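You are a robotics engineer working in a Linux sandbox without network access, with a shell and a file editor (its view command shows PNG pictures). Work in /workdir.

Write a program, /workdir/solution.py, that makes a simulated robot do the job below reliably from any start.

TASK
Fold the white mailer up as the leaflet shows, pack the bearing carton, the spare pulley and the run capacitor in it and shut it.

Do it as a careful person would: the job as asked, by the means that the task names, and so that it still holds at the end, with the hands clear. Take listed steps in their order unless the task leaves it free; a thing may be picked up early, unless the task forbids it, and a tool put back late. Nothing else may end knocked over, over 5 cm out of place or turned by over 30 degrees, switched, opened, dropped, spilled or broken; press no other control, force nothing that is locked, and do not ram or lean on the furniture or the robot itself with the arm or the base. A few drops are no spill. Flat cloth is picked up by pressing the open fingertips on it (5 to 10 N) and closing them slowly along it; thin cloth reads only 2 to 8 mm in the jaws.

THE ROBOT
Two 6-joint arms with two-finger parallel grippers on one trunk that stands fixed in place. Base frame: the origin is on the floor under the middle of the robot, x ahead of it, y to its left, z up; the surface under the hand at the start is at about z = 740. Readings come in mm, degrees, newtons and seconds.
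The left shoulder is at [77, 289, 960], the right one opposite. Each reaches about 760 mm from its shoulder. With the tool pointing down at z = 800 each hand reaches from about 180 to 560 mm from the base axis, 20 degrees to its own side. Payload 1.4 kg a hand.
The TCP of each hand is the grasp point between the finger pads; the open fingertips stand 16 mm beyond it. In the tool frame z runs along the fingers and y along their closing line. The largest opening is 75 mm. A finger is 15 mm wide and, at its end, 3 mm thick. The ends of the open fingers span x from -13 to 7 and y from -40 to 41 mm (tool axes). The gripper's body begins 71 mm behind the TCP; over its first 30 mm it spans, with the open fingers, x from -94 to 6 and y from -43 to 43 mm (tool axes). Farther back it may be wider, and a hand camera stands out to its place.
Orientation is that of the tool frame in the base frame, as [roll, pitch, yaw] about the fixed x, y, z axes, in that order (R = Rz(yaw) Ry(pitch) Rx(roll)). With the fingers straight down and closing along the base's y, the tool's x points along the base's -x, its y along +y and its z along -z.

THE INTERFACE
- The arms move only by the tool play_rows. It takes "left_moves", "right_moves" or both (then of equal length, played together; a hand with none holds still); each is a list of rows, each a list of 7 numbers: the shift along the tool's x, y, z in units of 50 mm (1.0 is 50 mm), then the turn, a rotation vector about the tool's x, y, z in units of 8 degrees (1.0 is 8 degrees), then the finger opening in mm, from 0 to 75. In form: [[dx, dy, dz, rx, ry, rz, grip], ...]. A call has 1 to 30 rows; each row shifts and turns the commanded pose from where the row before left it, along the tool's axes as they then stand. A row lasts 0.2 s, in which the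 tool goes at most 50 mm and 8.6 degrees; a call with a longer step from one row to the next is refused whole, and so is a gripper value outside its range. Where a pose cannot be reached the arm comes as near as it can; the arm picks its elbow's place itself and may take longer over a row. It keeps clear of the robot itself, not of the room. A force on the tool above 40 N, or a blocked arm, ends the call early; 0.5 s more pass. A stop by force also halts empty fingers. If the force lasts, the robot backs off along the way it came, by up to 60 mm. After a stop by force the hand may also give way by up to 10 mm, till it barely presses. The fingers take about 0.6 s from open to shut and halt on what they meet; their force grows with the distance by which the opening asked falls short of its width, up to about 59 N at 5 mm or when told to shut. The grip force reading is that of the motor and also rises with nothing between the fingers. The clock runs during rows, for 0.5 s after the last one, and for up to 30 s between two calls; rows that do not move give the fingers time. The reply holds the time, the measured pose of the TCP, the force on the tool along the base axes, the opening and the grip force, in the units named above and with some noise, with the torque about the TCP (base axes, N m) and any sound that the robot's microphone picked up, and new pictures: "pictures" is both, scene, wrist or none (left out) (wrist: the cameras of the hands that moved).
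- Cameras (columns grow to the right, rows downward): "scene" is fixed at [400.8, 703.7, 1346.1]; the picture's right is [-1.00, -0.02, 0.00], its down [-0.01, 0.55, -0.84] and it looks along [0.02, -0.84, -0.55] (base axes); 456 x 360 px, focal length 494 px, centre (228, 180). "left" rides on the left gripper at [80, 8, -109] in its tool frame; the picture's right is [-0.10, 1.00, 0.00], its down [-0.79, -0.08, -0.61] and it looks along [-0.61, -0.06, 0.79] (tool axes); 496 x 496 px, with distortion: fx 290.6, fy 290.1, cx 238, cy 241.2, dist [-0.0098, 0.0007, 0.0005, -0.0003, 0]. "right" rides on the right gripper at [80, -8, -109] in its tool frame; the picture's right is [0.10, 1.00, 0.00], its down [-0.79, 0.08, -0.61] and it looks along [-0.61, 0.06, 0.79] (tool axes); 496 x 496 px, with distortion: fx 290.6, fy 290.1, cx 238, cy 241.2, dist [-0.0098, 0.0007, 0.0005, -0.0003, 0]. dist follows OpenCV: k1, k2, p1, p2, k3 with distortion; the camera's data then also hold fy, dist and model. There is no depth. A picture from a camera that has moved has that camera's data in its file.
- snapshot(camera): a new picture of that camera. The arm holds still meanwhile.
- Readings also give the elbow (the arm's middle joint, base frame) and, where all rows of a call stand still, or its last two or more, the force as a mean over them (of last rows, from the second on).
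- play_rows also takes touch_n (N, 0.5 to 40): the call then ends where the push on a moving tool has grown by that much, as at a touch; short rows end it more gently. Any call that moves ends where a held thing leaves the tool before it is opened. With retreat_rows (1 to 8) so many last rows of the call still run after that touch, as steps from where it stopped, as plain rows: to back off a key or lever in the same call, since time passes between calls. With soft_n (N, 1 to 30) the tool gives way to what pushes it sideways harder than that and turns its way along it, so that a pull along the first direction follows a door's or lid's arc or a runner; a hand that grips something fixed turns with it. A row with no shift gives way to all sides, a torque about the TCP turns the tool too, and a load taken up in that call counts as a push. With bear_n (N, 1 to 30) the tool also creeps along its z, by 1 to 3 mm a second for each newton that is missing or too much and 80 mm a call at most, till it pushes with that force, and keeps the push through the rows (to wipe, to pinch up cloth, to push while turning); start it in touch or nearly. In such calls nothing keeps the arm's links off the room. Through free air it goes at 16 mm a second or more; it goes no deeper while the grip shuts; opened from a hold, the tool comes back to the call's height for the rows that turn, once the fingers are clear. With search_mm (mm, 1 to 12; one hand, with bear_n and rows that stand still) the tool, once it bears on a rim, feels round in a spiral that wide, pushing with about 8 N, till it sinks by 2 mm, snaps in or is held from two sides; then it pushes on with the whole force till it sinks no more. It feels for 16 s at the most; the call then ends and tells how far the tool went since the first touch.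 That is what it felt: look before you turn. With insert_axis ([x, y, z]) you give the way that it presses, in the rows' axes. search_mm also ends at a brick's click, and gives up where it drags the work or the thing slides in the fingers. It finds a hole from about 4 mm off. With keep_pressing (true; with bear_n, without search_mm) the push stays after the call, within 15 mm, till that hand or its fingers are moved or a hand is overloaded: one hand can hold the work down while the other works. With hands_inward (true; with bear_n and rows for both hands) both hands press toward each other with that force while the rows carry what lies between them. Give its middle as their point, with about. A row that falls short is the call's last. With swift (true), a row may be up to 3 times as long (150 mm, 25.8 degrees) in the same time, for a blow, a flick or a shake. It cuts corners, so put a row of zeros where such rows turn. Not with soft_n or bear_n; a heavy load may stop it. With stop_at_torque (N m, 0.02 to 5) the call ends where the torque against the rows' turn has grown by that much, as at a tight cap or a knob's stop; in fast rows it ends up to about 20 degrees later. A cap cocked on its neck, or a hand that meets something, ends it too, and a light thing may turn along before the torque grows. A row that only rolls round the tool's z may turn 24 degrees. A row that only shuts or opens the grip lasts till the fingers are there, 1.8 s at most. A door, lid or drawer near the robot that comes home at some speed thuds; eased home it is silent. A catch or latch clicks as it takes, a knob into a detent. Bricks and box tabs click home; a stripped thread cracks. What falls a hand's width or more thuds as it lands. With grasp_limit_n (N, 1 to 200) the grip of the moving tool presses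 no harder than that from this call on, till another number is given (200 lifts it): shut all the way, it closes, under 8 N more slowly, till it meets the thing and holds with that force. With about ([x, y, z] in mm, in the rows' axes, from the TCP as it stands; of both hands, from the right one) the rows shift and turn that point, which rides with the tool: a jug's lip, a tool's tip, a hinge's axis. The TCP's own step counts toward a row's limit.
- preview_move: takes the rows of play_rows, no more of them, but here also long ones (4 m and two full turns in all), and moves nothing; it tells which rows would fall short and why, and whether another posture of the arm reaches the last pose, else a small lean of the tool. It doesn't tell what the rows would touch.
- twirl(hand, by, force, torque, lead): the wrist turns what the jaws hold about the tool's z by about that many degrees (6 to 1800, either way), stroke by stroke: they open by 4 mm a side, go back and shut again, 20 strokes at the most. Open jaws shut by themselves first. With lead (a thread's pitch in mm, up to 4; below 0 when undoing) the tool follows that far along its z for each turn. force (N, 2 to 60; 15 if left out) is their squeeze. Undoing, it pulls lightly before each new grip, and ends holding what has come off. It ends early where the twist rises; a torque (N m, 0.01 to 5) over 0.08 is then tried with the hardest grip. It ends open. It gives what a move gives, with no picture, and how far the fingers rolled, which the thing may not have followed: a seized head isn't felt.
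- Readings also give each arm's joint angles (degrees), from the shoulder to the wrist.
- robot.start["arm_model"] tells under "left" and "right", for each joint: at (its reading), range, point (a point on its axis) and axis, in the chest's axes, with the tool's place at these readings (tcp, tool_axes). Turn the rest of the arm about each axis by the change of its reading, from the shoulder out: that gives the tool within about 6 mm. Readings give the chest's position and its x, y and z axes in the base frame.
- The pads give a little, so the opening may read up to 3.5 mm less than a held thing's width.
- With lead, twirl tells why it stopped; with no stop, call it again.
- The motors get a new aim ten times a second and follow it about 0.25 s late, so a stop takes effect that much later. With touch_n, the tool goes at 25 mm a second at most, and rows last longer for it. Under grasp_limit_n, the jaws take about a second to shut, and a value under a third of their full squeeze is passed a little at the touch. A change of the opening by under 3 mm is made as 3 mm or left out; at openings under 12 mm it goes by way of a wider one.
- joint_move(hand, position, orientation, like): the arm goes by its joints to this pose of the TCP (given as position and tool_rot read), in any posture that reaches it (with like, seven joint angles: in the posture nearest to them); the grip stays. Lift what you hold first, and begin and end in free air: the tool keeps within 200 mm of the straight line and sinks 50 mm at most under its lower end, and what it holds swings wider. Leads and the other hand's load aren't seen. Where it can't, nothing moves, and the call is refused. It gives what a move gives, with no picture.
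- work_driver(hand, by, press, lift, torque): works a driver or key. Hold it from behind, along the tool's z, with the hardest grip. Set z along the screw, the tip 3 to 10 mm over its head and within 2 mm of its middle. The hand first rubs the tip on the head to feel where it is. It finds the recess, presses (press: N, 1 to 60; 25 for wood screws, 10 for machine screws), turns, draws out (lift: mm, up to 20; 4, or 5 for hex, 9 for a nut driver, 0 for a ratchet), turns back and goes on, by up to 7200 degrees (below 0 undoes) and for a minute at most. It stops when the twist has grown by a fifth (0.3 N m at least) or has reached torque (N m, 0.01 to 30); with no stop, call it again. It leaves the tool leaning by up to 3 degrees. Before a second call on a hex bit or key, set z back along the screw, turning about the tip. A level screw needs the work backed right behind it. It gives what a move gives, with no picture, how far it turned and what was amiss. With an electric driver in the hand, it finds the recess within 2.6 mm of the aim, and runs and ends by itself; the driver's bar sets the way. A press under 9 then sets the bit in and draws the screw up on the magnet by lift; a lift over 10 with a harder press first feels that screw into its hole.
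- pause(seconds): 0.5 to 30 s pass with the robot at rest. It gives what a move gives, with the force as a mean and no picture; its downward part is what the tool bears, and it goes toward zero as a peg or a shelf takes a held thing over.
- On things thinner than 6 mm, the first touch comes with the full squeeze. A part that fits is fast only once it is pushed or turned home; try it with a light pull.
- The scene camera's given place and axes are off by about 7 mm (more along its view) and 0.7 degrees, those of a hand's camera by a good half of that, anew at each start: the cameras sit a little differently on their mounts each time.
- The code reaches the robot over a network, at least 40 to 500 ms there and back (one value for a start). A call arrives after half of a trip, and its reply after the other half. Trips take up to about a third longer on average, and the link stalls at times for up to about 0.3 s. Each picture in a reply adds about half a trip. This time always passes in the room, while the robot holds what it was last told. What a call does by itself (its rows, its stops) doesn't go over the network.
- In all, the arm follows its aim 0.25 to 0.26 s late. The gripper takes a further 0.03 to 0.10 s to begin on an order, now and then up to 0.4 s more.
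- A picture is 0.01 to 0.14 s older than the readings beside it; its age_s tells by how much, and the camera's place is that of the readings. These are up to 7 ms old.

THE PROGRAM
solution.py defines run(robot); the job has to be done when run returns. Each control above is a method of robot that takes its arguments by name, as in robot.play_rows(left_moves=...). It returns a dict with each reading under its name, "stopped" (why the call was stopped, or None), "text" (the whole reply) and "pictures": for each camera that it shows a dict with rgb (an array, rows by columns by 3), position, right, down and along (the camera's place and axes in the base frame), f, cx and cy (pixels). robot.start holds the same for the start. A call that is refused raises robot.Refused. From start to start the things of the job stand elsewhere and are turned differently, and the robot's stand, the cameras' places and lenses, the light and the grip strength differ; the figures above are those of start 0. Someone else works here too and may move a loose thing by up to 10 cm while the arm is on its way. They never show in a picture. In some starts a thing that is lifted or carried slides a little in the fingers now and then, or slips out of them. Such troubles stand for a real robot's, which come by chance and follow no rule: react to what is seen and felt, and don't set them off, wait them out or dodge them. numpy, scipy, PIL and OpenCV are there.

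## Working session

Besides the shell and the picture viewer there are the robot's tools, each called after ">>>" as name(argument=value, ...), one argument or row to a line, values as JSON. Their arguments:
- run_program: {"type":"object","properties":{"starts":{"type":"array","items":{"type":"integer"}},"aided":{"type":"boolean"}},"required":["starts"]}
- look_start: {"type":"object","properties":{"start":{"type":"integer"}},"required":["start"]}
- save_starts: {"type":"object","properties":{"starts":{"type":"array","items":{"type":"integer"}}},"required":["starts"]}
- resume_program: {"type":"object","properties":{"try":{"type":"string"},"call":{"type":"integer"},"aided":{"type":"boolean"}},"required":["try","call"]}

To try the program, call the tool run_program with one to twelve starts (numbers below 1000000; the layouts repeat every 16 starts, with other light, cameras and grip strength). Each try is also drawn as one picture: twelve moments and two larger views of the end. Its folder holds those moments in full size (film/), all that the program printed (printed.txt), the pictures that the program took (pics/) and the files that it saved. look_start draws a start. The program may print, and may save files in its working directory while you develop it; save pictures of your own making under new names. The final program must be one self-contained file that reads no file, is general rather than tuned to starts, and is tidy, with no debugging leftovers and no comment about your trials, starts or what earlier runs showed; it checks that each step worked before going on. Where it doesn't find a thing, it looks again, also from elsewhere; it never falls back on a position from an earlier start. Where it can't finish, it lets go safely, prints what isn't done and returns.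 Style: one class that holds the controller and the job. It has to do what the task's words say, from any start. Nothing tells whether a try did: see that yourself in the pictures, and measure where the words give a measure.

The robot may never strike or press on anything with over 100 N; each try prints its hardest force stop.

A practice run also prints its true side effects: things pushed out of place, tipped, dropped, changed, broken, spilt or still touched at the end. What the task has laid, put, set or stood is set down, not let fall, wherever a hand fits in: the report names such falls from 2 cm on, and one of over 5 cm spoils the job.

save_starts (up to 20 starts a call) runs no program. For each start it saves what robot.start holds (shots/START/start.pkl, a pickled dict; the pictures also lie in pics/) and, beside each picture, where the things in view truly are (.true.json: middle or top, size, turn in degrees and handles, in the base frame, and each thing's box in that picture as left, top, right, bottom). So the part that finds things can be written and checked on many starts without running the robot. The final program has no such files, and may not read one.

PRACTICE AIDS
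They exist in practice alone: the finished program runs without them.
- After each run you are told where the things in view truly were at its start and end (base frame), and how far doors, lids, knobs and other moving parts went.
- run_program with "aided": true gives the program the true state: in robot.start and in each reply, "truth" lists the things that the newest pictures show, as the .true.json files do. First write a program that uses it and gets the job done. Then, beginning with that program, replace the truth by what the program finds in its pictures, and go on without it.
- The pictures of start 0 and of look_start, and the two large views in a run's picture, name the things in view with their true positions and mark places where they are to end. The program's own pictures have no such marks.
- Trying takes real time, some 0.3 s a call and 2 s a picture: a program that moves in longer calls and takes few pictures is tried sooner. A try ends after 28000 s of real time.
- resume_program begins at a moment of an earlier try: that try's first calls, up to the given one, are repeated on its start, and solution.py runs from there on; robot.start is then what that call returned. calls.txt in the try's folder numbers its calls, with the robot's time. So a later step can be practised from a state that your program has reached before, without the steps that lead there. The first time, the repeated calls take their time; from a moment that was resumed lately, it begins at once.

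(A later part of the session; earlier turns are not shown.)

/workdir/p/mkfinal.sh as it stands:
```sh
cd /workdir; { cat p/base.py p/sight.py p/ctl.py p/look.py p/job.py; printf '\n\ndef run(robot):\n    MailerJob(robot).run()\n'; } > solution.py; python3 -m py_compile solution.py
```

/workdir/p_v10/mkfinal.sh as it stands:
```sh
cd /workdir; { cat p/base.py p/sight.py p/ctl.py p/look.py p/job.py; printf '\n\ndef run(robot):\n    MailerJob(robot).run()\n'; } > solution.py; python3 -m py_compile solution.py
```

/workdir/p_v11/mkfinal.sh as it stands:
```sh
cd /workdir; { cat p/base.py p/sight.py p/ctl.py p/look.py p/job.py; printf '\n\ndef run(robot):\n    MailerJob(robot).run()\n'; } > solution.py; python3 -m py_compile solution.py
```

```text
truly, at the start (base frame, mm): white mailer middle [327.0, -222.0, 741.0], turned -115.0 degrees; bearing carton middle [693.0, -223.0, 749.0], turned 23.0 degrees; white mailer inside top [331.0, -223.0, 743.0], turned -115.0 degrees; spare pulley middle [613.0, 88.0, 749.0], turned -124.0 degrees; run capacitor middle [584.0, -27.0, 750.0], turned -118.0 degrees; white mailer front wall middle [245.0, -184.0, 741.0], turned to 0.0 degrees (shut 90.0, open 0.0); white mailer right outer wall middle [274.0, -335.0, 741.0], turned to -0.0 degrees (shut 90.0, open 0.0); white mailer back wall middle [409.0, -260.0, 741.0], turned to -0.0 degrees (shut 90.0, open 0.0); white mailer right front ear middle [197.0, -289.0, 741.0], turned to -0.0 degrees (shut 90.0, open 0.0); white mailer right back ear middle [359.0, -365.0, 741.0], turned to 0.0 degrees (shut 90.0, open 0.0); white mailer right wall top middle [259.0, -367.0, 741.0], turned to 0.0 degrees (shut 90.0, open 0.0); white mailer left front ear middle [295.0, -79.0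, 741.0], turned to -0.0 degrees (shut 90.0, open 0.0); white mailer left outer wall middle [380.0, -108.0, 741.0], turned to -0.0 degrees (shut 90.0, open 0.0); white mailer right inner wall middle [245.0, -398.0, 741.0], turned to 0.0 degrees (shut 90.0, open 0.0); white mailer left back ear middle [457.0, -154.0, 741.0], turned to 0.0 degrees (shut 90.0, open 0.0); white mailer left inner wall middle [409.0, -46.0, 741.0], turned to 0.0 degrees (shut 90.0, open 0.0)
truly, at the end (base frame, mm): white mailer right wall top middle [374.0, -249.0, 804.0], turned to 92.5 degrees (shut 90.0, open 0.0); white mailer left wall top middle [405.0, -71.0, 804.0], turned to 92.3 degrees (shut 90.0, open 0.0); white mailer right outer wall middle [373.0, -252.0, 773.0], turned to 89.6 degrees (shut 90.0, open 0.0); white mailer right lid wing middle [376.0, -238.0, 779.0], turned to 95.5 degrees (shut 90.0, open 0.0); white mailer right inner wall middle [375.0, -245.0, 773.0], turned to 86.9 degrees (shut 90.0, open 0.0); white mailer left outer wall middle [405.0, -67.0, 773.0], turned to 89.6 degrees (shut 90.0, open 0.0); white mailer left lid wing middle [404.0, -80.0, 779.0], turned to 91.5 degrees (shut 90.0, open 0.0); white mailer left inner wall middle [404.0, -75.0, 773.0], turned to 87.0 degrees (shut 90.0, open 0.0); white mailer lid middle [390.0, -160.0, 802.0], turned to 90.8 degrees (shut 90.0, open 0.0); white mailer front wall middle [331.0, -150.0, 773.0], turned to 89.2 degrees (shut 90.0, open 0.0); white mailer tuck flap middle [334.0, -150.0, 772.0], turned to 88.8 degrees (shut 90.0, open 0.0); white mailer back wall middle [447.0, -170.0, 773.0], turned to 91.2 degrees (shut 90.0, open 0.0); leaflet middle [636.0, -481.0, 883.0], turned -137.0 degrees
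truly, parts that move: white mailer front wall turns from 90 (shut) to 0 (open) degrees: 0 at the start, 0 to 149.1 on the way, 89.2 at the end; white mailer right outer wall turns from 90 (shut) to 0 (open) degrees: -0 at the start, -0 to 90.4 on the way, 89.6 at the end; white mailer back wall turns from 90 (shut) to 0 (open) degrees: -0 at the start, -0.2 to 91.2 on the way, 91.2 at the end; white mailer right front ear turns from 90 (shut) to 0 (open) degrees: -0 at the start, -27.4 to 170 on the way, 89.5 at the end; white mailer right back ear turns from 90 (shut) to 0 (open) degrees: 0 at the start, 0 to 154.6 on the way, 89.5 at the end; white mailer right wall top turns from 90 (shut) to 0 (open) degrees: 0 at the start, -0.1 to 98.7 on the way, 92.5 at the end; white mailer left front ear turns from 90 (shut) to 0 (open) degrees: -0 at the start, -27.4 to 147.4 on the way, 89.5 at the end; white mailer left outer wall turns from 90 (shut) to 0 (open) degrees: -0 at the start, -0 to 91.2 on the way, 89.6 at the end

start 217: the program ran to its end; ended at 1615 s after 632 calls; force stops 2, the hardest at 40 N; side effects: none; picture: runs/076_start217/film.png
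truly, at the start (base frame, mm): white mailer middle [326.0, -196.0, 741.0], turned -162.0 degrees; bearing carton middle [663.0, -6.0, 749.0], turned -21.0 degrees; white mailer inside top [327.0, -199.0, 743.0], turned -162.0 degrees; spare pulley middle [735.0, -198.0, 749.0], turned 52.0 degrees; run capacitor middle [614.0, 66.0, 750.0], turned -118.0 degrees; white mailer back wall middle [353.0, -282.0, 741.0], turned to -0.0 degrees (shut 90.0, open 0.0); white mailer front wall middle [298.0, -110.0, 741.0], turned to 0.0 degrees (shut 90.0, open 0.0); white mailer right outer wall middle [207.0, -234.0, 741.0], turned to -0.0 degrees (shut 90.0, open 0.0); white mailer right back ear middle [242.0, -316.0, 741.0], turned to 0.0 degrees (shut 90.0, open 0.0); white mailer left outer wall middle [444.0, -157.0, 741.0], turned to -0.0 degrees (shut 90.0, open 0.0); white mailer left back ear middle [463.0, -245.0, 741.0], turned to 0.0 degrees (shut 90.0, open 0.0); white mailer lid middle [381.0, -366.0, 741.0], turned to -0.0 degrees (shut 90.0, open 0.0); white mailer left front ear middle [409.0, -75.0, 741.0], turned to -0.0 degrees (shut 90.0, open 0.0); white mailer left wall top middle [478.0, -147.0, 741.0], turned to 0.0 degrees (shut 90.0, open 0.0); white mailer right lid wing middle [281.0, -399.0, 741.0], turned to 0.0 degrees (shut 90.0, open 0.0); white mailer left lid wing middle [481.0, -335.0, 741.0], turned to 0.0 degrees (shut 90.0, open 0.0)
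truly, at the end (base frame, mm): white mailer right wall top middle [370.0, -225.0, 804.0], turned to 92.6 degrees (shut 90.0, open 0.0); white mailer right outer wall middle [370.0, -229.0, 773.0], turned to 89.6 degrees (shut 90.0, open 0.0); white mailer right lid wing middle [372.0, -216.0, 779.0], turned to 94.3 degrees (shut 90.0, open 0.0); white mailer right inner wall middle [371.0, -222.0, 773.0], turned to 86.7 degrees (shut 90.0, open 0.0); white mailer left wall top middle [399.0, -47.0, 804.0], turned to 93.5 degrees (shut 90.0, open 0.0); white mailer lid middle [385.0, -136.0, 802.0], turned to 90.8 degrees (shut 90.0, open 0.0); white mailer left outer wall middle [399.0, -44.0, 773.0], turned to 89.6 degrees (shut 90.0, open 0.0); white mailer left lid wing middle [398.0, -57.0, 779.0], turned to 93.4 degrees (shut 90.0, open 0.0); white mailer left inner wall middle [398.0, -51.0, 773.0], turned to 85.9 degrees (shut 90.0, open 0.0); white mailer front wall middle [326.0, -127.0, 773.0], turned to 89.2 degrees (shut 90.0, open 0.0); white mailer tuck flap middle [329.0, -127.0, 772.0], turned to 88.8 degrees (shut 90.0, open 0.0); white mailer back wall middle [442.0, -146.0, 773.0], turned to 91.2 degrees (shut 90.0, open 0.0); leaflet middle [602.0, -511.0, 883.0], turned -138.0 degrees
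truly, parts that move: white mailer back wall turns from 90 (shut) to 0 (open) degrees: -0 at the start, -0.2 to 91.2 on the way, 91.2 at the end; white mailer front wall turns from 90 (shut) to 0 (open) degrees: 0 at the start, 0 to 149.8 on the way, 89.2 at the end; white mailer right outer wall turns from 90 (shut) to 0 (open) degrees: -0 at the start, -0 to 90.4 on the way, 89.6 at the end; white mailer right back ear turns from 90 (shut) to 0 (open) degrees: 0 at the start, 0 to 154.6 on the way, 89.5 at the end; white mailer left outer wall turns from 90 (shut) to 0 (open) degrees: -0 at the start, -0 to 90.8 on the way, 89.6 at the end; white mailer left back ear turns from 90 (shut) to 0 (open) degrees: 0 at the start, 0 to 156.3 on the way, 89.5 at the end; white mailer lid turns from 90 (shut) to 0 (open) degrees: -0 at the start, -0.4 to 91.1 on the way, 90.8 at the end; white mailer left front ear turns from 90 (shut) to 0 (open) degrees: -0 at the start, -28 to 161.3 on the way, 89.5 at the end

start 209: the program ran to its end; ended at 2044 s after 752 calls; force stops 0; side effects: none; picture: runs/076_start209/film.png
truly, at the start (base frame, mm): white mailer middle [318.0, -241.0, 741.0], turned -138.0 degrees; bearing carton middle [566.0, 23.0, 749.0], turned -176.0 degrees; white mailer inside top [321.0, -244.0, 743.0], turned -138.0 degrees; spare pulley middle [551.0, -172.0, 749.0], turned -57.0 degrees; run capacitor middle [691.0, -114.0, 750.0], turned -2.0 degrees; white mailer left front ear middle [345.0, -97.0, 741.0], turned to -0.0 degrees (shut 90.0, open 0.0); white mailer front wall middle [258.0, -174.0, 741.0], turned to 0.0 degrees (shut 90.0, open 0.0); white mailer back wall middle [378.0, -309.0, 741.0],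 turned to -0.0 degrees (shut 90.0, open 0.0); white mailer right outer wall middle [225.0, -324.0, 741.0], turned to -0.0 degrees (shut 90.0, open 0.0); white mailer left outer wall middle [411.0, -158.0, 741.0], turned to -0.0 degrees (shut 90.0, open 0.0); white mailer left wall top middle [437.0, -134.0, 741.0], turned to 0.0 degrees (shut 90.0, open 0.0); white mailer right back ear middle [291.0, -385.0, 741.0], turned to 0.0 degrees (shut 90.0, open 0.0); white mailer left inner wall middle [463.0, -112.0, 741.0], turned to 0.0 degrees (shut 90.0, open 0.0); white mailer right front ear middle [172.0, -252.0, 741.0], turned to -0.0 degrees (shut 90.0, open 0.0); white mailer right wall top middle [199.0, -347.0, 741.0], turned to 0.0 degrees (shut 90.0, open 0.0); white mailer left back ear middle [464.0, -230.0, 741.0], turned to 0.0 degrees (shut 90.0, open 0.0)
truly, at the end (base frame, mm): white mailer right wall top middle [367.0, -228.0, 804.0], turned to 93.0 degrees (shut 90.0, open 0.0); white mailer right outer wall middle [367.0, -231.0, 773.0], turned to 89.6 degrees (shut 90.0, open 0.0); white mailer right lid wing middle [369.0, -218.0, 779.0], turned to 93.4 degrees (shut 90.0, open 0.0); white mailer right inner wall middle [368.0, -224.0, 773.0], turned to 86.4 degrees (shut 90.0, open 0.0); white mailer left wall top middle [393.0, -49.0, 804.0], turned to 93.5 degrees (shut 90.0, open 0.0); white mailer left outer wall middle [394.0, -46.0, 773.0], turned to 89.6 degrees (shut 90.0, open 0.0); white mailer left lid wing middle [392.0, -58.0, 779.0], turned to 92.6 degrees (shut 90.0, open 0.0); white mailer left inner wall middle [393.0, -53.0, 773.0], turned to 85.8 degrees (shut 90.0, open 0.0); white mailer lid middle [380.0, -138.0, 802.0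], turned to 91.0 degrees (shut 90.0, open 0.0); white mailer front wall middle [321.0, -130.0, 773.0], turned to 89.2 degrees (shut 90.0, open 0.0); white mailer tuck flap middle [324.0, -130.0, 772.0], turned to 88.6 degrees (shut 90.0, open 0.0); white mailer back wall middle [438.0, -147.0, 773.0], turned to 91.2 degrees (shut 90.0, open 0.0); leaflet middle [580.0, -540.0, 883.0], turned -137.0 degrees
truly, parts that move: white mailer left front ear turns from 90 (shut) to 0 (open) degrees: -0 at the start, -28.6 to 156.3 on the way, 89.5 at the end; white mailer front wall turns from 90 (shut) to 0 (open) degrees: 0 at the start, 0 to 149.7 on the way, 89.2 at the end; white mailer back wall turns from 90 (shut) to 0 (open) degrees: -0 at the start, -0.9 to 91.2 on the way, 91.2 at the end; white mailer right outer wall turns from 90 (shut) to 0 (open) degrees: -0 at the start, -0 to 90.4 on the way, 89.6 at the end; white mailer left outer wall turns from 90 (shut) to 0 (open) degrees: -0 at the start, -0 to 91.2 on the way, 89.6 at the end; white mailer left wall top turns from 90 (shut) to 0 (open) degrees: 0 at the start, -0.1 to 98.7 on the way, 93.5 at the end; white mailer right back ear turns from 90 (shut) to 0 (open) degrees: 0 at the start, 0 to 157.2 on the way, 89.5 at the end; white mailer left inner wall turns from 90 (shut) to 0 (open) degrees: 0 at the start, 0 to 98.7 on the way, 85.8 at the end

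start 216: the program ran to its end; ended at 1514 s after 617 calls; force stops 1, the hardest at 40 N; side effects: none; picture: runs/076_start216/film.png
truly, at the start (base frame, mm): white mailer middle [431.0, -81.0, 741.0], turned -56.0 degrees; bearing carton middle [383.0, 264.0, 749.0], turned 86.0 degrees; white mailer inside top [434.0, -78.0, 743.0], turned -56.0 degrees; spare pulley middle [598.0, 196.0, 749.0], turned -67.0 degrees; run capacitor middle [282.0, 175.0, 750.0], turned -97.0 degrees; white mailer front wall middle [356.0, -131.0, 741.0], turned to 0.0 degrees (shut 90.0, open 0.0); white mailer left front ear middle [292.0, -34.0, 741.0], turned to -0.0 degrees (shut 90.0, open 0.0); white mailer left outer wall middle [361.0, 23.0, 741.0], turned to -0.0 degrees (shut 90.0, open 0.0); white mailer left inner wall middle [323.0, 81.0, 741.0], turned to 0.0 degrees (shut 90.0, open 0.0); white mailer right front ear middle [422.0, -227.0, 741.0], turned to -0.0 degrees (shut 90.0, open 0.0); white mailer left wall top middle [342.0, 52.0, 741.0], turned to 0.0 degrees (shut 90.0, open 0.0); white mailer right outer wall middle [501.0, -184.0, 741.0], turned to -0.0 degrees (shut 90.0, open 0.0); white mailer back wall middle [506.0, -30.0, 741.0], turned to -0.0 degrees (shut 90.0, open 0.0); white mailer left back ear middle [440.0, 66.0, 741.0], turned to 0.0 degrees (shut 90.0, open 0.0); white mailer right wall top middle [520.0, -213.0, 741.0], turned to 0.0 degrees (shut 90.0, open 0.0); white mailer right back ear middle [570.0, -127.0, 741.0], turned to 0.0 degrees (shut 90.0, open 0.0)
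truly, at the end (base frame, mm): white mailer left wall top middle [370.0, 229.0, 804.0], turned to 92.7 degrees (shut 90.0, open 0.0); white mailer right wall top middle [403.0, 52.0, 804.0], turned to 92.7 degrees (shut 90.0, open 0.0); white mailer left outer wall middle [369.0, 233.0, 773.0], turned to 89.6 degrees (shut 90.0, open 0.0); white mailer left inner wall middle [370.0, 226.0, 773.0], turned to 86.6 degrees (shut 90.0, open 0.0); white mailer right outer wall middle [403.0, 49.0, 773.0], turned to 89.6 degrees (shut 90.0, open 0.0); white mailer right lid wing middle [402.0, 60.0, 779.0], turned to 90.6 degrees (shut 90.0, open 0.0); white mailer right inner wall middle [402.0, 56.0, 773.0], turned to 86.6 degrees (shut 90.0, open 0.0); white mailer lid middle [387.0, 141.0, 802.0], turned to 91.0 degrees (shut 90.0, open 0.0); white mailer front wall middle [328.0, 130.0, 773.0], turned to 89.2 degrees (shut 90.0, open 0.0); white mailer tuck flap middle [331.0, 130.0, 772.0], turned to 88.6 degrees (shut 90.0, open 0.0); white mailer back wall middle [444.0, 151.0, 773.0], turned to 91.2 degrees (shut 90.0, open 0.0)
truly, parts that move: white mailer front wall turns from 90 (shut) to 0 (open) degrees: 0 at the start, 0 to 147.7 on the way, 89.2 at the end; white mailer left front ear turns from 90 (shut) to 0 (open) degrees: -0 at the start, -24.2 to 159.8 on the way, 89.5 at the end; white mailer left outer wall turns from 90 (shut) to 0 (open) degrees: -0 at the start, -0 to 90.4 on the way, 89.6 at the end; white mailer left inner wall turns from 90 (shut) to 0 (open) degrees: 0 at the start, 0 to 108.6 on the way, 86.6 at the end; white mailer right front ear turns from 90 (shut) to 0 (open) degrees: -0 at the start, -24.2 to 157.6 on the way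, 89.5 at the end; white mailer left wall top turns from 90 (shut) to 0 (open) degrees: 0 at the start, 0 to 99.5 on the way, 92.7 at the end; white mailer right outer wall turns from 90 (shut) to 0 (open) degrees: -0 at the start, -0 to 91 on the way, 89.6 at the end; white mailer back wall turns from 90 (shut) to 0 (open) degrees: -0 at the start, -0.2 to 92.3 on the way, 91.2 at the end
```

```bash
cd /workdir; sh p/mkfinal.sh; ls; wc -l p/*.py; grep -n "TROUBLE\|STUCK" runs/076_start220/out.txt | head -40
```

```text
__pycache__
p
p_v1
p_v10
p_v11
p_v2
p_v3
p_v4
p_v5
p_v6
p_v7
p_v8
p_v9
pics
runs
shots
solution.py
solution_v10.py
solution_v11.py
start0
w
   344 p/base.py
   291 p/ctl.py
   131 p/dev.py
   909 p/job.py
   207 p/look.py
   114 p/off.py
   492 p/sight.py
    30 p/x1.py
     4 p/x2.py
     8 p/x3.py
    28 p/x4.py
    18 p/x5.py
     5 p/xall.py
    37 p/xf.py
  2618 total
229:TROUBLE 610 make the first side wall the right hand has no room 
271:TROUBLE 738 make the first side wall the left hand has no room 
313:TROUBLE 871 make the first side wall the left hand has no room 
355:TROUBLE 1002 make the first side wall the left hand has no room 
397:TROUBLE 1126 make the first side wall the left hand has no room 
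436:TROUBLE 1235 make the first side wall the right hand has no room 
553:TROUBLE 1588 make the first side wall the right hand has no room 
621:TROUBLE 1759 make the first side wall the right hand has no room 
622:STUCK could not make the first side wall: the right hand has no room
```

```bash
cd /workdir; cat p/job.py
```

```text
    # ------------------------------------------------------------ folding a flap that lies on the table

    def pinch_key(self, flap, flips, spot, pitch, r, z, roll, grip, press=0.0, share=0.0):
        """The jaws astride a crease: the inner fingertip r beyond it and z over the table, rolled inward.

        That finger presses the parent panel down; the outer one bears a share of the force.
        """
        panel = PANELS[flap]
        R, t = frame(self.shape, 'floor')
        (flip, side), out = flips, R @ panel.out
        crease = R @ (panel.hinge + side * spot * np.abs(cross(panel.out, UP))) + t - UP * CARD / 2
        tool = turn(cross(out, UP) * roll) @ axes(-UP, flip * out) @ turn(EY * pitch)
        tip = np.array([-3 - 7 * np.clip(pitch / 5, -1, 1), -flip * (grip / 2 + 3 * np.clip(roll / 10, 0, 1)), 16])
        key = key_at(crease + out * r + UP * z, tool, grip, -UP * press, tip)
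        return key._replace(at=tip * (1, 1 - 2 * share, 1))

    def pinching(self, hand, flap):
        def make(flip, spot, pitch, top):
            return [self.pinch_key(flap, flip, spot, pitch, *pose) for pose in (
                (-20, 75, 2, OPEN), (-10, 3, -2, OPEN, 20), (-15, 3, 48, 55, 20), (-55, 3, 2, OPEN, 20), (-55, 3, top, 12, 20))]

        spots = (28, 35, 60) if flap == 'front' else (78, 85, 92)
        flips = [(flip, side) for flip in (1, -1) for side in (1, -1)[:1 + (flap == 'front')]]
        return Move(hand, make, [spots, (-25, 0, 25), (36, 48, 48)], ('table', *PANELS), flips)

    def prise(self, hand, key, length, angle):
        """Pinch a low flap's edge against the anchored finger and roll the hand, which bends it up."""
        edge, height = length * cos(angle) + 1.5 * sin(angle), length * sin(angle)
        anchor, start, top = OPEN - edge - 4.5, np.interp(angle, (5, 15), (-2.3, 2)), 20 if angle < 3 else 48
        self.move(hand, [key(-anchor, height + 25, start, OPEN), key(-anchor, 4, start, OPEN),
                         key(-anchor, 3, start, OPEN, 20, 0.125 * (angle < 7))], hold=1)
        gap = self.squeeze(hand, 14)
        if gap > edge - 8:
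            anchor, rise = max(gap - edge, 0), height - gap * sin(start)
            gaps = np.arange(5, gap + 0.1, 0.5)

            def rolled(a):
                reach = np.hypot(gaps * cos(a) - rise * sin(a) - anchor, gaps * sin(a) + rise * cos(a))
                return key(-anchor, 3, a, gaps[np.abs(reach - length).argmin()], 20)

            self.move(hand, [rolled(a) for a in (*np.linspace(start, top, 7)[1:], top, *np.linspace(top, min(top, 25), 4))])
            start = 20
        self.let_go(hand, [key(-anchor, 3, start, OPEN, 20), key(-anchor, 6, start / 2, OPEN), key(-20, 75, 2, OPEN)])

    def close_over(self, hand, key, length, angle, top):
        """With one finger anchored, draw a raised flap up and over with the other, while the hand rolls up to an angle.

        The flap's edge sticks on the pad until it meets it steeply, so at first the hand rolls along with it.
        """
        anchor = min(OPEN - length * cos(angle) - 1.5 * sin(angle) - 4, length + 3)
        goal = min(163, 90 + top + asin((anchor * cos(top) - 3) / length) if anchor > 25 else 128)
        self.move(hand, [key(-anchor, length * sin(angle) + 20, 2, OPEN), key(-anchor, 4, 2, OPEN),
                         key(-anchor, 3, 2, OPEN, 20)], hold=1)
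        rolls, keys = np.linspace(2, top, 9), []
        bends = np.minimum(asin(sin(angle) + anchor / length * sin(rolls)), max(angle, 65))
        for roll, b in (*zip(rolls, bends), *((top, b) for b in np.linspace(bends[-1], goal - top, 7)[1:])):
            beyond = length * cos(b) + 1.5 * sin(b) if b < 90 else (1.5 + anchor * sin(roll) * cos(b)) / sin(b)
            keys.append(key(-anchor, 3, roll, min(OPEN, anchor * cos(roll) + beyond + 1.5 * sin(roll)), 20))
        self.move(hand, keys, hold=2, grasp_limit_n=20)
        self.let_go(hand, [key(-anchor, 3, top - 10, max(45, keys[-1].grip), 20), key(-anchor, 3, 10, OPEN, 20),
                           key(-anchor, 6, 2, OPEN), key(-anchor, 75, 2, OPEN), key(-20, 75, 2, OPEN)])

    def fold_lying(self, flap):
        """Bend a flap whose parent lies on the table farther up."""
        if flap != 'front':
            self.settle(EARS)
        elif self.easiest(lambda hand: self.pinching(hand, flap))[1] < 3:
            self.settle(FRONT)
        panel, move = PANELS[flap], self.easier(lambda hand: self.pinching(hand, flap))
        length = ((panel.outline - panel.hinge[:2]) @ panel.out[:2]).max()
        *stance, top = self.approach(move, flap)
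        key, angle = partial(self.pinch_key, flap, *stance), max(self.shape[flap], 0)
        self.expect({flap: angle + 12 if angle < 27 else min(angle + 25, 82)}, 15)
        if angle < 27:
            self.prise(move.hand, key, length, angle)
        else:
            self.close_over(move.hand, key, length, angle, top)
        self.observe(move.hand, flap)

    # ------------------------------------------------------------ holding the card by its faces

    def grip_key(self, panel, point, come, flip, grip, change={}, force=ZERO):
        """The fingertips on both faces of a panel; `come` is the side that they come from, as an angle in the blank."""
        R, t = frame(self.shaped(change), panel)
        return key_at(R @ (*point, 0) + t, axes(-R @ (cos(come), sin(come), 0), flip * R[:, 2]), grip, force, TIP, change)

    def take(self, move, *needed, thickness=CARD):
        """Shut the jaws on a panel at a move's second waypoint; returns the waypoints from that one on."""
        first, *keys = move.make(*self.approach(move, *needed))
        self.expect({}, 0)
        self.move(move.hand, [keys[0]._replace(grip=first.grip, force=ZERO)], hold=1)
        if not max(0.8, thickness - 4) < self.squeeze(move.hand, 200) < thickness + 3:
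            raise Stuck(f'the {move.hand} hand did not catch the card')
        return keys

    def hold(self, move):
        """Take a panel, and keep it as a move's last waypoint has it while the other hand works."""
        keys = self.take(self.make_way(move))
        self.move(move.hand, keys[1:], hold=1)
        self.expect(keys[-1].change, 4)

    def leave(self, hand, opening=40):
        """Let a panel go and draw the hand back."""
        key = self.key[hand]._replace(grip=opening, force=ZERO)
        self.let_go(hand, [self.key[hand]._replace(force=ZERO), key, key, backed(key, 55)], step=15)
        self.expect({}, 0)

    def overbending(self, hand):
        def make(flip, spot, slant, depth, ahead):
            keys = [self.grip_key('front', (spot, depth - 121.6), slant - 90, flip, 3, {'front': a}, -UP * push)
                    for a, push in np.linspace((self.shape['front'] + ahead, 1), (160, 3), 8)]
            aside = keys[0].R[:, 1] * flip * max(0, 63 * sin(ahead) - 27)
            astride = keys[0]._replace(p=keys[0].p - aside, grip=OPEN, force=ZERO, change={})
            return [backed(astride, 50), astride, *keys]

        return Move(hand, make, [(-60, 0, 60), (-50, 0, 50), (20, 30, 32), (0, 5, 42)], ('front',))

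    def raise_front(self):
        """Prise the front wall up; once the fingers fit round it, overbend it so that it springs back upright."""
        _, room, move = self.easiest(self.overbending) if self.shape['front'] > 19 else (0, 0, None)
        if room < 2:
            if self.shape['front'] < 60:
                return self.fold_lying('front')
            self.settle(EARS)
            move = self.easiest(self.overbending)[2]
        move = self.make_way(move)
        hand, (_, astride, *keys) = move.hand, move.make(*self.approach(move, 'front'))
        self.expect({'front': 75, 'left front ear': -5, 'right front ear': -5, **self.place()}, 15)
        self.move(hand, [astride], hold=1)
        self.move(hand, keys[:1], grasp_limit_n=200)
        if not 0.8 < self.squeeze(hand, 200) < 9:
            raise Stuck('the front wall was not caught')
        self.move(hand, keys[1:], hold=2)
        self.move(hand, [key for key in keys[::-1] if key.change['front'] > 78])
        self.leave(hand)
        self.observe(hand, 'front')

    def lifting(self, hand, goals):
        s, ear = SIDE[hand], f'{hand} back ear'

        def make(flip, slant, end, goal):
            start = self.shape['back'] * (1 - self.shape['tipped']), self.shape[ear], 3
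            keys = [self.grip_key(ear, (s * (120 - slant / 12), 82 + slant / 6), 90 - s * (90 - slant), flip, 3,
                                  {'back': a, ear: e, 'tipped': 0}, -UP * push)
                    for a, e, push in np.linspace(start, (goal, end, 4), 7)]
            return [backed(keys[0], 55)._replace(grip=48, change={}), *keys]

        return Move(hand, make, [(-20, 0.8 * self.shape['back'] + 10, 80), (76, 86, 90), goals], (ear,))

    def tilt_back(self):
        """Turn the back wall up by one of its folded ears, so far that the lid's weight does not tip the mailer over."""
        self.settle(EARS)
        if self.shape['back'] <= 34 or self.shape['tipped']:
            self.bend_back(self.easier(self.tilting))

    def tilting(self, hand):
        return self.lifting(hand, (70 if self.shape['back'] < 20 else 88, 95, 95))

    def bend_back(self, move):
        hand, keys = move.hand, self.take(move, *move.touch)
        self.move(hand, keys[1:], hold=2)
        self.move(hand, [key for key in keys[::-1] if key.change['back'] > 0.45 * keys[-1].change['back']], again=2)
        self.expect({**keys[-1].change, 'back': 40}, 12)
        self.leave(hand)
        self.expect({'back': 36, **self.place()}, 14)
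        self.observe(hand, 'back', *move.touch)

    def raise_back(self, hand):
        """Turn the tilted back wall upright by its ear, and keep holding it."""
        keys = self.take(self.make_way(self.lifting(hand, (90, 90, 90))), 'back', f'{hand} back ear')
        self.move(hand, keys[1:], hold=2)
        self.expect(keys[-1].change, 6)
        self.steady(hand)

    def holding_front(self, hand):
        s = SIDE[hand]

        def make(flip, spot, slant):
            first, held = (self.grip_key('front', (s * spot, -97), s * slant - 90, flip, *rest)
                           for rest in ((48,), (3, {'front': 86}, -UP * 8)))
            return [backed(first, 55), first, held]

        return Move(hand, make, [(20, 55, 65), (-10, 25, 50)], ('front',))

    def steady(self, hand, press=8.0, **change):
        """With the hand that holds the mailer, press it down, and tilt it or lean its back wall."""
        key, (R0, t0), (R1, t1) = self.key[hand], frame(self.shape, 'back'), frame(self.shaped(change), 'back')
        self.move(hand, [key._replace(p=R1 @ R0.T @ (key.p - t0) + t1, R=R1 @ R0.T @ key.R, force=-UP * press)], hold=1)
        self.shape.update(change)

    def sliding(self, hand, place):
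        def make(flip, spot, slant):
            keys = [self.grip_key('front', (spot, -97), slant - 90, flip, 3, dict(zip(PLACE, p), front=self.shape['front'] + 2))
                    for p in np.linspace(self.spot(), place, 5)]
            return [backed(keys[0], 55)._replace(grip=48), *keys]

        return Move(hand, make, [(-60, 0, 60), (-45, 0, 45)], ('front',))

    def steering(self, hand, place):
        """Sliding and turning the mailer with the tips of the open fingers pressed on its floor."""
        def make(flip, heading, lean):
            keys = []
            for spot in np.linspace(self.spot(), place, 5):
                change = dict(zip(PLACE, spot))
                floor, centre = frame(self.shaped(change), 'floor')
                tool = floor @ turn(UP * (flip + heading)) @ axes(EX * sin(lean) - UP * cos(lean), EY)
                keys.append(key_at(centre + UP * 2, tool, OPEN, -UP * 8, TIP + 10 * EX, change))
            return [backed(keys[0], 20, 40), *keys, backed(keys[-1], 20, 40)]

        return Move(hand, make, [(-45, 0, 45), (14, 22, 31)], ('floor', 'table'), range(0, 360, 90))

    def slide(self, place):
        """Slide the mailer to a place, or halfway, by its front wall or, failing that, with fingertips on it.

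        Returns whether there was room to.
        """
        def drawing(hand, goal):
            panel = 'back' if self.shape['tipped'] else 'floor'
            return self.dragging(hand, panel, self.on(panel, (*PANELS[panel].outline.mean(0), CARD / 2), dict(zip(PLACE, goal))))

        ways = [drawing if self.shape['tipped'] or self.shape['front'] < 60 else self.sliding]
        if not self.shape['tipped'] and not self.latched:
            ways.append(self.steering)
        for build, goal in product(ways, (place, (place + self.spot()) / 2)):
            _, room, move = self.easiest(lambda hand: build(hand, goal))
            if room > 0:
                break
        else:
            return False
        if build == self.sliding:
            self.move(move.hand, self.take(self.make_way(move), 'front')[1:], step=10, hold=2)
            self.catch_up(move.hand)
            self.leave(move.hand)
        else:
            self.draw_along(self.make_way(move))
        self.expect(dict(zip(PLACE, goal)), 12)
        self.observe(move.hand)
        return True

    def way_gaps(self, stage, places, points):
        """Gaps (places by points) that the mailer leaves on its way to each place, and there the fingers beside it."""
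        cells = grid(UP * (TABLE + 8), np.eye(3), 400, 5)
        card = panel_gaps(self.shaped(dict.fromkeys(PLACE, 0.0)), cells.reshape(-1, 3)).min(0).reshape(cells.shape[:2])
        busy = np.minimum(card, np.hypot(np.abs(cells[..., 0]) - stage.spot[0], cells[..., 1] - stage.spot[1]) - 25)
        gaps = []
        for t in np.linspace(1, 0.125, 8):
            x, y, yaw = (t * places + (1 - t) * self.spot()).T[..., None]
            local = (points @ (1, 1j, 0) - x - 1j * y) * np.exp(-1j * np.radians(yaw))
            gaps.append(look_up(card if t < 1 else busy, np.stack([local.real, local.imag], -1) / 5 + 80, 999) + 8 * (t < 1))
        return np.min(gaps, 0)

    def work_place(self, stage, immovable):
        """The best place for a stage of the work, which may be the present one, and the parts that are in the way."""
        room, here = self.room, self.spot()
        places = np.vstack([here, np.mgrid[300:450:8, -330:300:15, -168:-40:4].reshape(3, -1).T])
        if self.shape['front'] < 60 or self.shape['tipped']:
            places[:, 2] = here[2]
        misses = np.array([places, places * (1, -1, -1) - (0, 0, 180)]) - stage.place
        misses[..., [0, 2]] -= misses[..., [2, 1]] * stage.skew
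        cost = np.sum((misses / stage.slack) ** 2, 2).min(0)
        cost[1:] += 2.5 + np.linalg.norm((places[1:] - here) * (1, 1, 3), axis=1) / 250

        def in_room(points):
            spots = places[:, :2] @ (1, 1j) + np.exp(1j * np.radians(places[:, 2])) * (np.array(points) @ (1, 1j))[:, None]
            spots = (spots - room.origin @ (1, 1j, 0)) / (room.R[:, 0] @ (1, 1j, 0))
            return spots.real, spots.imag
< truncated lines 268-638 >
... the jaws and over what is in its way, if there is so much room to."""
        free, top = self.free_lines(part, goal[None], 0)[0], goal + UP * PARTS[part].half[2]
        ways = [(lambda hand: self.dragging(hand, part, top), self.draw_along),
                (lambda hand: self.fetching(hand, part, goal, 2 if free else HOP), partial(self.fetch, part=part)),
                (lambda hand: self.dragging(hand, part, top, True), self.draw_along)]
        found = []
        for build, do in ways if free else ways[1:2]:
            found.append((*self.easiest(build)[1:], do))
            if found[-1][0] >= 3:
                break
        room, move, do = max(found, key=lambda way: way[0])
        if room < least:
            return False
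        hand = do(self.make_way(move))
        self.blocks[part], self.part_weight[part], self.attempts[part] = (goal, *self.blocks[part][1:]), 0.0, 0
        self.cramped = [(move, place) for move, place in self.cramped if part not in move.touch]
        self.observe(hand)
        return True

    def lying(self, part):
        if part not in self.blocks:
            raise Stuck(f'the {part} is not where it was')
        return self.blocks[part]

    def part_gaps(self, part, points):
        """Distances from the card and, for points near the table, from the other parts."""
        others = np.array([self.blocks[name][0] for name in PARTS if name in self.blocks and name != part] + [ZERO])
        beside = np.where(points[:, 2] < TABLE + 25, cdist(points, others).min(1) - 32, np.inf)
        return np.minimum(beside, panel_gaps(self.shape, points).min(0))

    def free_lines(self, part, spots, lift):
        """Whether a part, lifted so high, can go straight to each of the spots."""
        start = self.lying(part)[0] + UP * lift
        need = min(36, self.part_gaps(part, start[None])[0])
        return np.all([self.part_gaps(part, start + (spots + UP * lift - start) * t) > need for t in np.linspace(0.1, 0.9, 9)], 0)

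    def free_spots(self, part, stage, place):
        """Spots to which a part can be moved, out of the mailer's way to a place; the handiest and safest first."""
        room, start = self.room, self.lying(part)[0]
        spots = grid(start, room.R, 360, 15).reshape(-1, 3)
        x, y, _ = ((spots - room.origin) @ room.R).T
        edge, way = np.min([x - room.left, room.right - x, y - room.front, room.back - y], 0), np.linalg.norm(spots - start, axis=1)
        free = (edge > 43) & (way > 25) & (self.part_gaps(part, spots) > 55) & (self.way_gaps(stage, place[None], spots)[0] > 58)
        spots, edge, way = spots[free], edge[free], way[free]
        cost = way + 3 * np.array([max(reach(spot), 500) for spot in spots]) + 2 * np.maximum(70 - edge, 0)
        cost += 3 * np.maximum(280 - np.hypot(*(spots - place)[:, :2].T), 0) * (stage in (FRONT, EARS))
        cost += np.where(self.free_lines(part, spots, 0), 0, np.where(self.free_lines(part, spots, HOP), 220, np.inf))
        found = []
        for farthest in (np.inf, np.inf, np.inf, np.inf, 200, 100):
            cost[way > farthest] = np.inf
            if np.isfinite(cost).any():
                found.append(spots[cost.argmin()])
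                cost[np.linalg.norm(spots - found[-1], axis=1) < 50] = np.inf
        return found

    def pack(self):
        """Put the nearest part in the mailer; where no hand can take it, or three attempts have failed, first draw it elsewhere."""
        def build(hand):
            return self.carrying(hand, part)

        self.settle(LID)
        part = min(sorted(set(PARTS) - self.packed), key=lambda name: reach(self.blocks[name][0]) if name in self.blocks else np.inf)
        block = self.lying(part)
        if panel_gaps(self.shape, block[0][None])[INDEX['floor'], 0] < 14:
            self.packed.add(part)
            del self.blocks[part]
            return
        _, room, move = self.easiest(build)
        self.attempts[part] += 1
        if room > 2 and self.attempts[part] % 4:
            return self.carry(self.make_way(move), part)
        tried = []
        for spot in self.free_spots(part, LID, self.spot()):
            if not tried or min(tried)[0][1] < 3:
                self.blocks[part] = spot, *block[1:]
                tried.append((self.easiest(build)[:2], tuple(spot)))
        self.blocks[part] = block
        if not any(self.drag(part, np.array(spot), least) for least in (0, -np.inf) for _, spot in sorted(tried)):
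            raise Stuck(f'there is no free place for the {part}')

    def all_inside(self):
        """Look into the mailer, and shift a part that is in the way of the lid's flaps.

        A part that is not seen in it, but is on the table, counts as not packed.
        """
        for _ in range(3):
            seen = self.look_inside()
            if not any(self.shift_inside(part, x, y) for part, (x, y) in seen.items()
                       if abs(x) > 52 or y - PARTS[part].body[1] < -49):
                break
        self.packed = set(seen)
        self.search()
        self.packed = set(PARTS) - set(self.blocks)
        return len(self.packed) == len(PARTS)

    def shift_inside(self, part, x, y):
        """Shift a packed part away from the walls; returns whether there was room to."""
        model = PARTS[part]
        height = CARD / 2 + model.half[2]
        goal = self.on('floor', (np.clip(x, -42, 42), max(y, model.body[1] - 41), height))
        self.blocks[part] = self.on('floor', (x, y, height)), frame(self.shape, 'floor')[0], model.half
        try:
            _, room, move = self.easiest(lambda hand: self.fetching(hand, part, goal))
            if room > 1:
                self.expect({}, 0)
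                self.observe(self.fetch(self.make_way(move), part))
        finally:
            del self.blocks[part]
        return room > 1

    # ------------------------------------------------------------ the lid

    def holding_lid(self, hand, bend=0):
        """Taking the upright lid by its tuck flap, and bending that forward by an angle."""
        s = SIDE[hand]

        def make(flip, spot, slant, back):
            now = self.shape['lid'], self.shape['tuck']
            keys = [self.grip_key('tuck', (s * spot, 268), 90 - s * slant, flip, 3, {'lid': a, 'tuck': b})
                    for a, b in (np.linspace(now, (back, bend), 6) if bend else [now, (0, 0)])]
            return [backed(keys[0], 55)._replace(grip=48), *keys]

        return Move(hand, make, [(-20, 25, 50), (-30, 20, 90), (-8, 0, 10)], ('tuck',))

    def fork_key(self, flip, spot, nod, lid, tuck, far, push, pinch=False):
        """The front finger on the tuck flap, so far from its crease; the rear finger behind the lid, or pinching it."""
        floor, change = frame(self.shape, 'floor')[0], {'lid': lid, 'tuck': tuck}
        on_tuck = self.on('tuck', (spot, 237 + far, -1.5), change)
        line = (self.on('lid', (spot, 201, -1.5), change) - on_tuck) @ floor
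        lean, grip = (np.degrees(np.arctan2(line[2], line[1])), np.linalg.norm(line)) if pinch else (0, OPEN)
        tool = axes(floor @ (sin(nod), sin(lean) * cos(nod), -cos(lean) * cos(nod)), floor @ (0, cos(lean), sin(lean)) * flip)
        force = -UP if pinch else frame(self.shaped(change), 'tuck')[0][:, 2]
        return key_at(on_tuck, tool, grip, force * push, TIP - (8 * np.clip(nod / 10, -1, 1) * flip, flip * grip / 2, 0), change)

    def tucking(self, hand, shut):
        """Pushing the tuck flap down with a fingertip; to shut, also pinching it to the lid, steering it in and pressing.

        The lid stays nearly upright during the push; else the mailer would slide away.
        """
        def make(flip, spot, nod):
            lid, tuck = self.shape['lid'], self.shape['tuck']
            upright = self.fork_key(flip, spot, nod, lid, tuck, 35, 0)
            press = [key_at(self.on('lid', (spot, 203, -1.5), {'lid': a}), upright.R, OPEN, -UP * push, upright.at * (1, -1, 1),
                            {'lid': a, 'tuck': 180 - a}) for a, push in ((76, 3), (90, 5), (90, 12))]
            if lid > 70:
                return [backed(press[0], 0, 30), *press, backed(press[-1], 0, 80)]
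            give_way = max(12 - lid, 4)
            keys = [self.fork_key(flip, spot, nod, lid + give_way * a, tuck + (110 - tuck) * b, 35 if shut else far, push)
                    for a, b, far, push in ((0, 0, 46, 0.5), (0.5, 0.25, 46, 1.5), (0.85, 0.5, 46, 2.5), (1, 0.75, 44, 3), (1, 1, 42, 3))]
            hover = keys[0]._replace(p=keys[0].p - unit(keys[0].force) * 28 + UP * 5, force=ZERO)
            if not shut:
                return [hover, *keys, *keys[-2:0:-1], hover]
            keys += [self.fork_key(flip, spot, nod, a, b, 35, 3, True)._replace(touch=('front',))
                     for a, b in ((max(lid + give_way + 4, 26), 113), (46, 115), (61, 116), (75, 112))]
            return [hover, *keys, *press, backed(press[-1], 0, 80)]

        return Move(hand, make, [(-35, 0, 35), (-45, 0, 45)], ('tuck', 'lid'))

    def shoving(self, hand):
        """Pushing the mailer away from the robot by the outside of its front wall; a half shut lid may give way to the hand."""
        def make(flip, slant, lean, roll):
            floor, (x, _, yaw) = frame(self.shape, 'floor')[0], self.spot() - LID.place
            start, ahead = self.on('front', (np.clip(-yaw, -15, 15), -92, -5)), floor[:, 1]
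            tool = axes(floor @ (sin(slant) * cos(lean), sin(lean), -cos(slant) * cos(lean)), ahead * flip) @ turn(UP * roll)
            keys = [key_at(start + ahead * (way - gap), tool, 0, ahead * 2 * (gap == 0), TIP,
                           dict(zip(PLACE, self.spot() + ahead * way), lid=max(self.shape['lid'] - 25, 5)))
                    for way, gap in ((0, 8), (0, 0), (min(-x, 55), 0), (min(-x, 55), 18))]
            return [backed(keys[0], 45), *keys, backed(keys[-1], 45)]

        return Move(hand, make, [(-65, 0, 65), (0, 18, 35), (-40, 0, 40)], ('front',))

    def shove(self):
        move = self.easier(self.shoving)
        keys = move.make(*self.approach(move))
        self.expect({**keys[-1].change, 'lid': self.shape['lid']}, 20)
        self.move(move.hand, keys[1:-2], hold=1)
        self.move(move.hand, keys[-2:])
        self.observe(move.hand, *self.lid_creases())

    def shut_lid(self):
        """Fold the wings in, bend the tuck flap, and bring the lid down with the flap inside the front wall."""
        if self.shape['lid'] < 10:
            self.settle(LID)
        for side in HANDS[::-1]:
            if self.shape[f'{side} wing'] < 86 and self.shape['lid'] < 45:
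                return self.fold_round(side, f'{side} wing')
        shut = self.shape['tuck'] > 53
        _, room, move = self.easiest(lambda hand: self.tucking(hand, shut))
        if room < 1 and self.shape['lid'] >= 10 and self.shape['x'] < LID.place[0] - 30:
            return self.shove()
        if self.shape['lid'] <= 70 and (self.shape['tuck'] < 30 or (room < 0 and self.shape['lid'] >= 10)):
            move = self.easier(lambda hand: self.holding_lid(hand, 90))
            keys = self.take(move, 'lid', 'tuck')
            self.move(move.hand, keys[1:], hold=2)
            self.move(move.hand, [key for key in keys[::-1] if key.change['tuck'] >= 35])
            self.expect(self.key[move.hand].change, 12)
            self.leave(move.hand)
        else:
            keys = move.make(*self.approach(self.make_way(move), *self.lid_creases()))
            self.expect({'lid': 80, 'tuck': 90} if shut else {'lid': self.shape['lid'] + 3, 'tuck': self.shape['tuck'] + 10}, 30 if shut else 12)
            for key in keys[1:]:
                self.move(move.hand, [key], hold=1, grasp_limit_n=200)
        self.observe(move.hand, *self.lid_creases())

    def lid_creases(self):
        """The creases that tell how far the lid is; a tuck flap that is inside cannot be seen."""
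        return ('lid',) if self.shape['lid'] > 70 else ('lid', 'tuck')

    # ------------------------------------------------------------ the job

    def hands_off(self):
        """Let go of whatever is held and draw both hands back from the card."""
        for hand in HANDS:
            if self.squeezing[hand] or self.clearance(hand, self.key[hand], NOTHING) < 5:
                self.leave(hand, max(40, min(OPEN, self.gap(hand) + 10)))
        self.shape['tilt'] = 0.0
        if not self.latched and self.shape['back'] > 60:
            self.expect({'back': 50}, 18)

    def repeat(self, what, done, step, tries):
        """Do a step until it is seen to be done; after any trouble, let go and look afresh."""
        why, self.cramped, unsure = 'it does not stay', [], False
        for _ in range(tries):
            try:
                if unsure:
                    self.look_afresh()
                    unsure = False
                if done():
                    return
                step()
            except TROUBLES as trouble:
                why, unsure = trouble, True
                self.trouble(what, trouble)
        if not done():
            raise Stuck(f'could not {what}: {why}')

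    def look_afresh(self):
        self.hands_off()
        self.expect(self.place(), 15)
        hand = min(HANDS, key=lambda hand: np.linalg.norm(self.key[hand].p - self.middle()))
        self.watch(OTHER[hand])
        self.go_look(hand, self.middle() + UP * 30, self.random.uniform(15, 40), self.random.uniform(-25, 25), 0, 380)
        self.observe(hand)

    def trouble(self, what, trouble):
        print(f'Trying again to {what}: {trouble}.')

    def work(self):
        self.repeat('raise the front wall', lambda: self.shape['front'] > 82.5, self.raise_front, 22)
        for side in HANDS:
            self.repeat(f'fold the {side} back ear', lambda: self.shape[f'{side} back ear'] > 79,
                        lambda: self.fold_lying(f'{side} back ear'), 20)
        self.repeat('tilt the back wall up', lambda: self.shape['back'] > 34 and not self.shape['tipped'], self.tilt_back, 7)
        self.repeat('make the first side wall', lambda: len(self.latched) > 0, self.first_side, 11)
        self.repeat('make the second side wall', lambda: len(self.latched) > 1, self.second_side, 7)
        self.repeat('press the side walls home', lambda: not self.stiff_walls, self.press_wall, 3)
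        self.repeat('pack the parts', lambda: len(self.packed) == len(PARTS) and self.all_inside(), self.pack, 24)
        self.repeat('shut the lid', lambda: self.shape['lid'] > 85, self.shut_lid, 18)

    def run(self):
        try:
            self.survey()
            self.work()
            print('The mailer is folded, packed and shut.')
        except TROUBLES as trouble:
            print(f'Not done: {trouble}.  Packed so far: {", ".join(sorted(self.packed)) or "nothing"}; the mailer is not shut.')
        try:
            self.hands_off()
            for hand in HANDS:
                self.watch(hand)
        except Stuck as trouble:
            print(f'The hands are not quite clear: {trouble}.')
```

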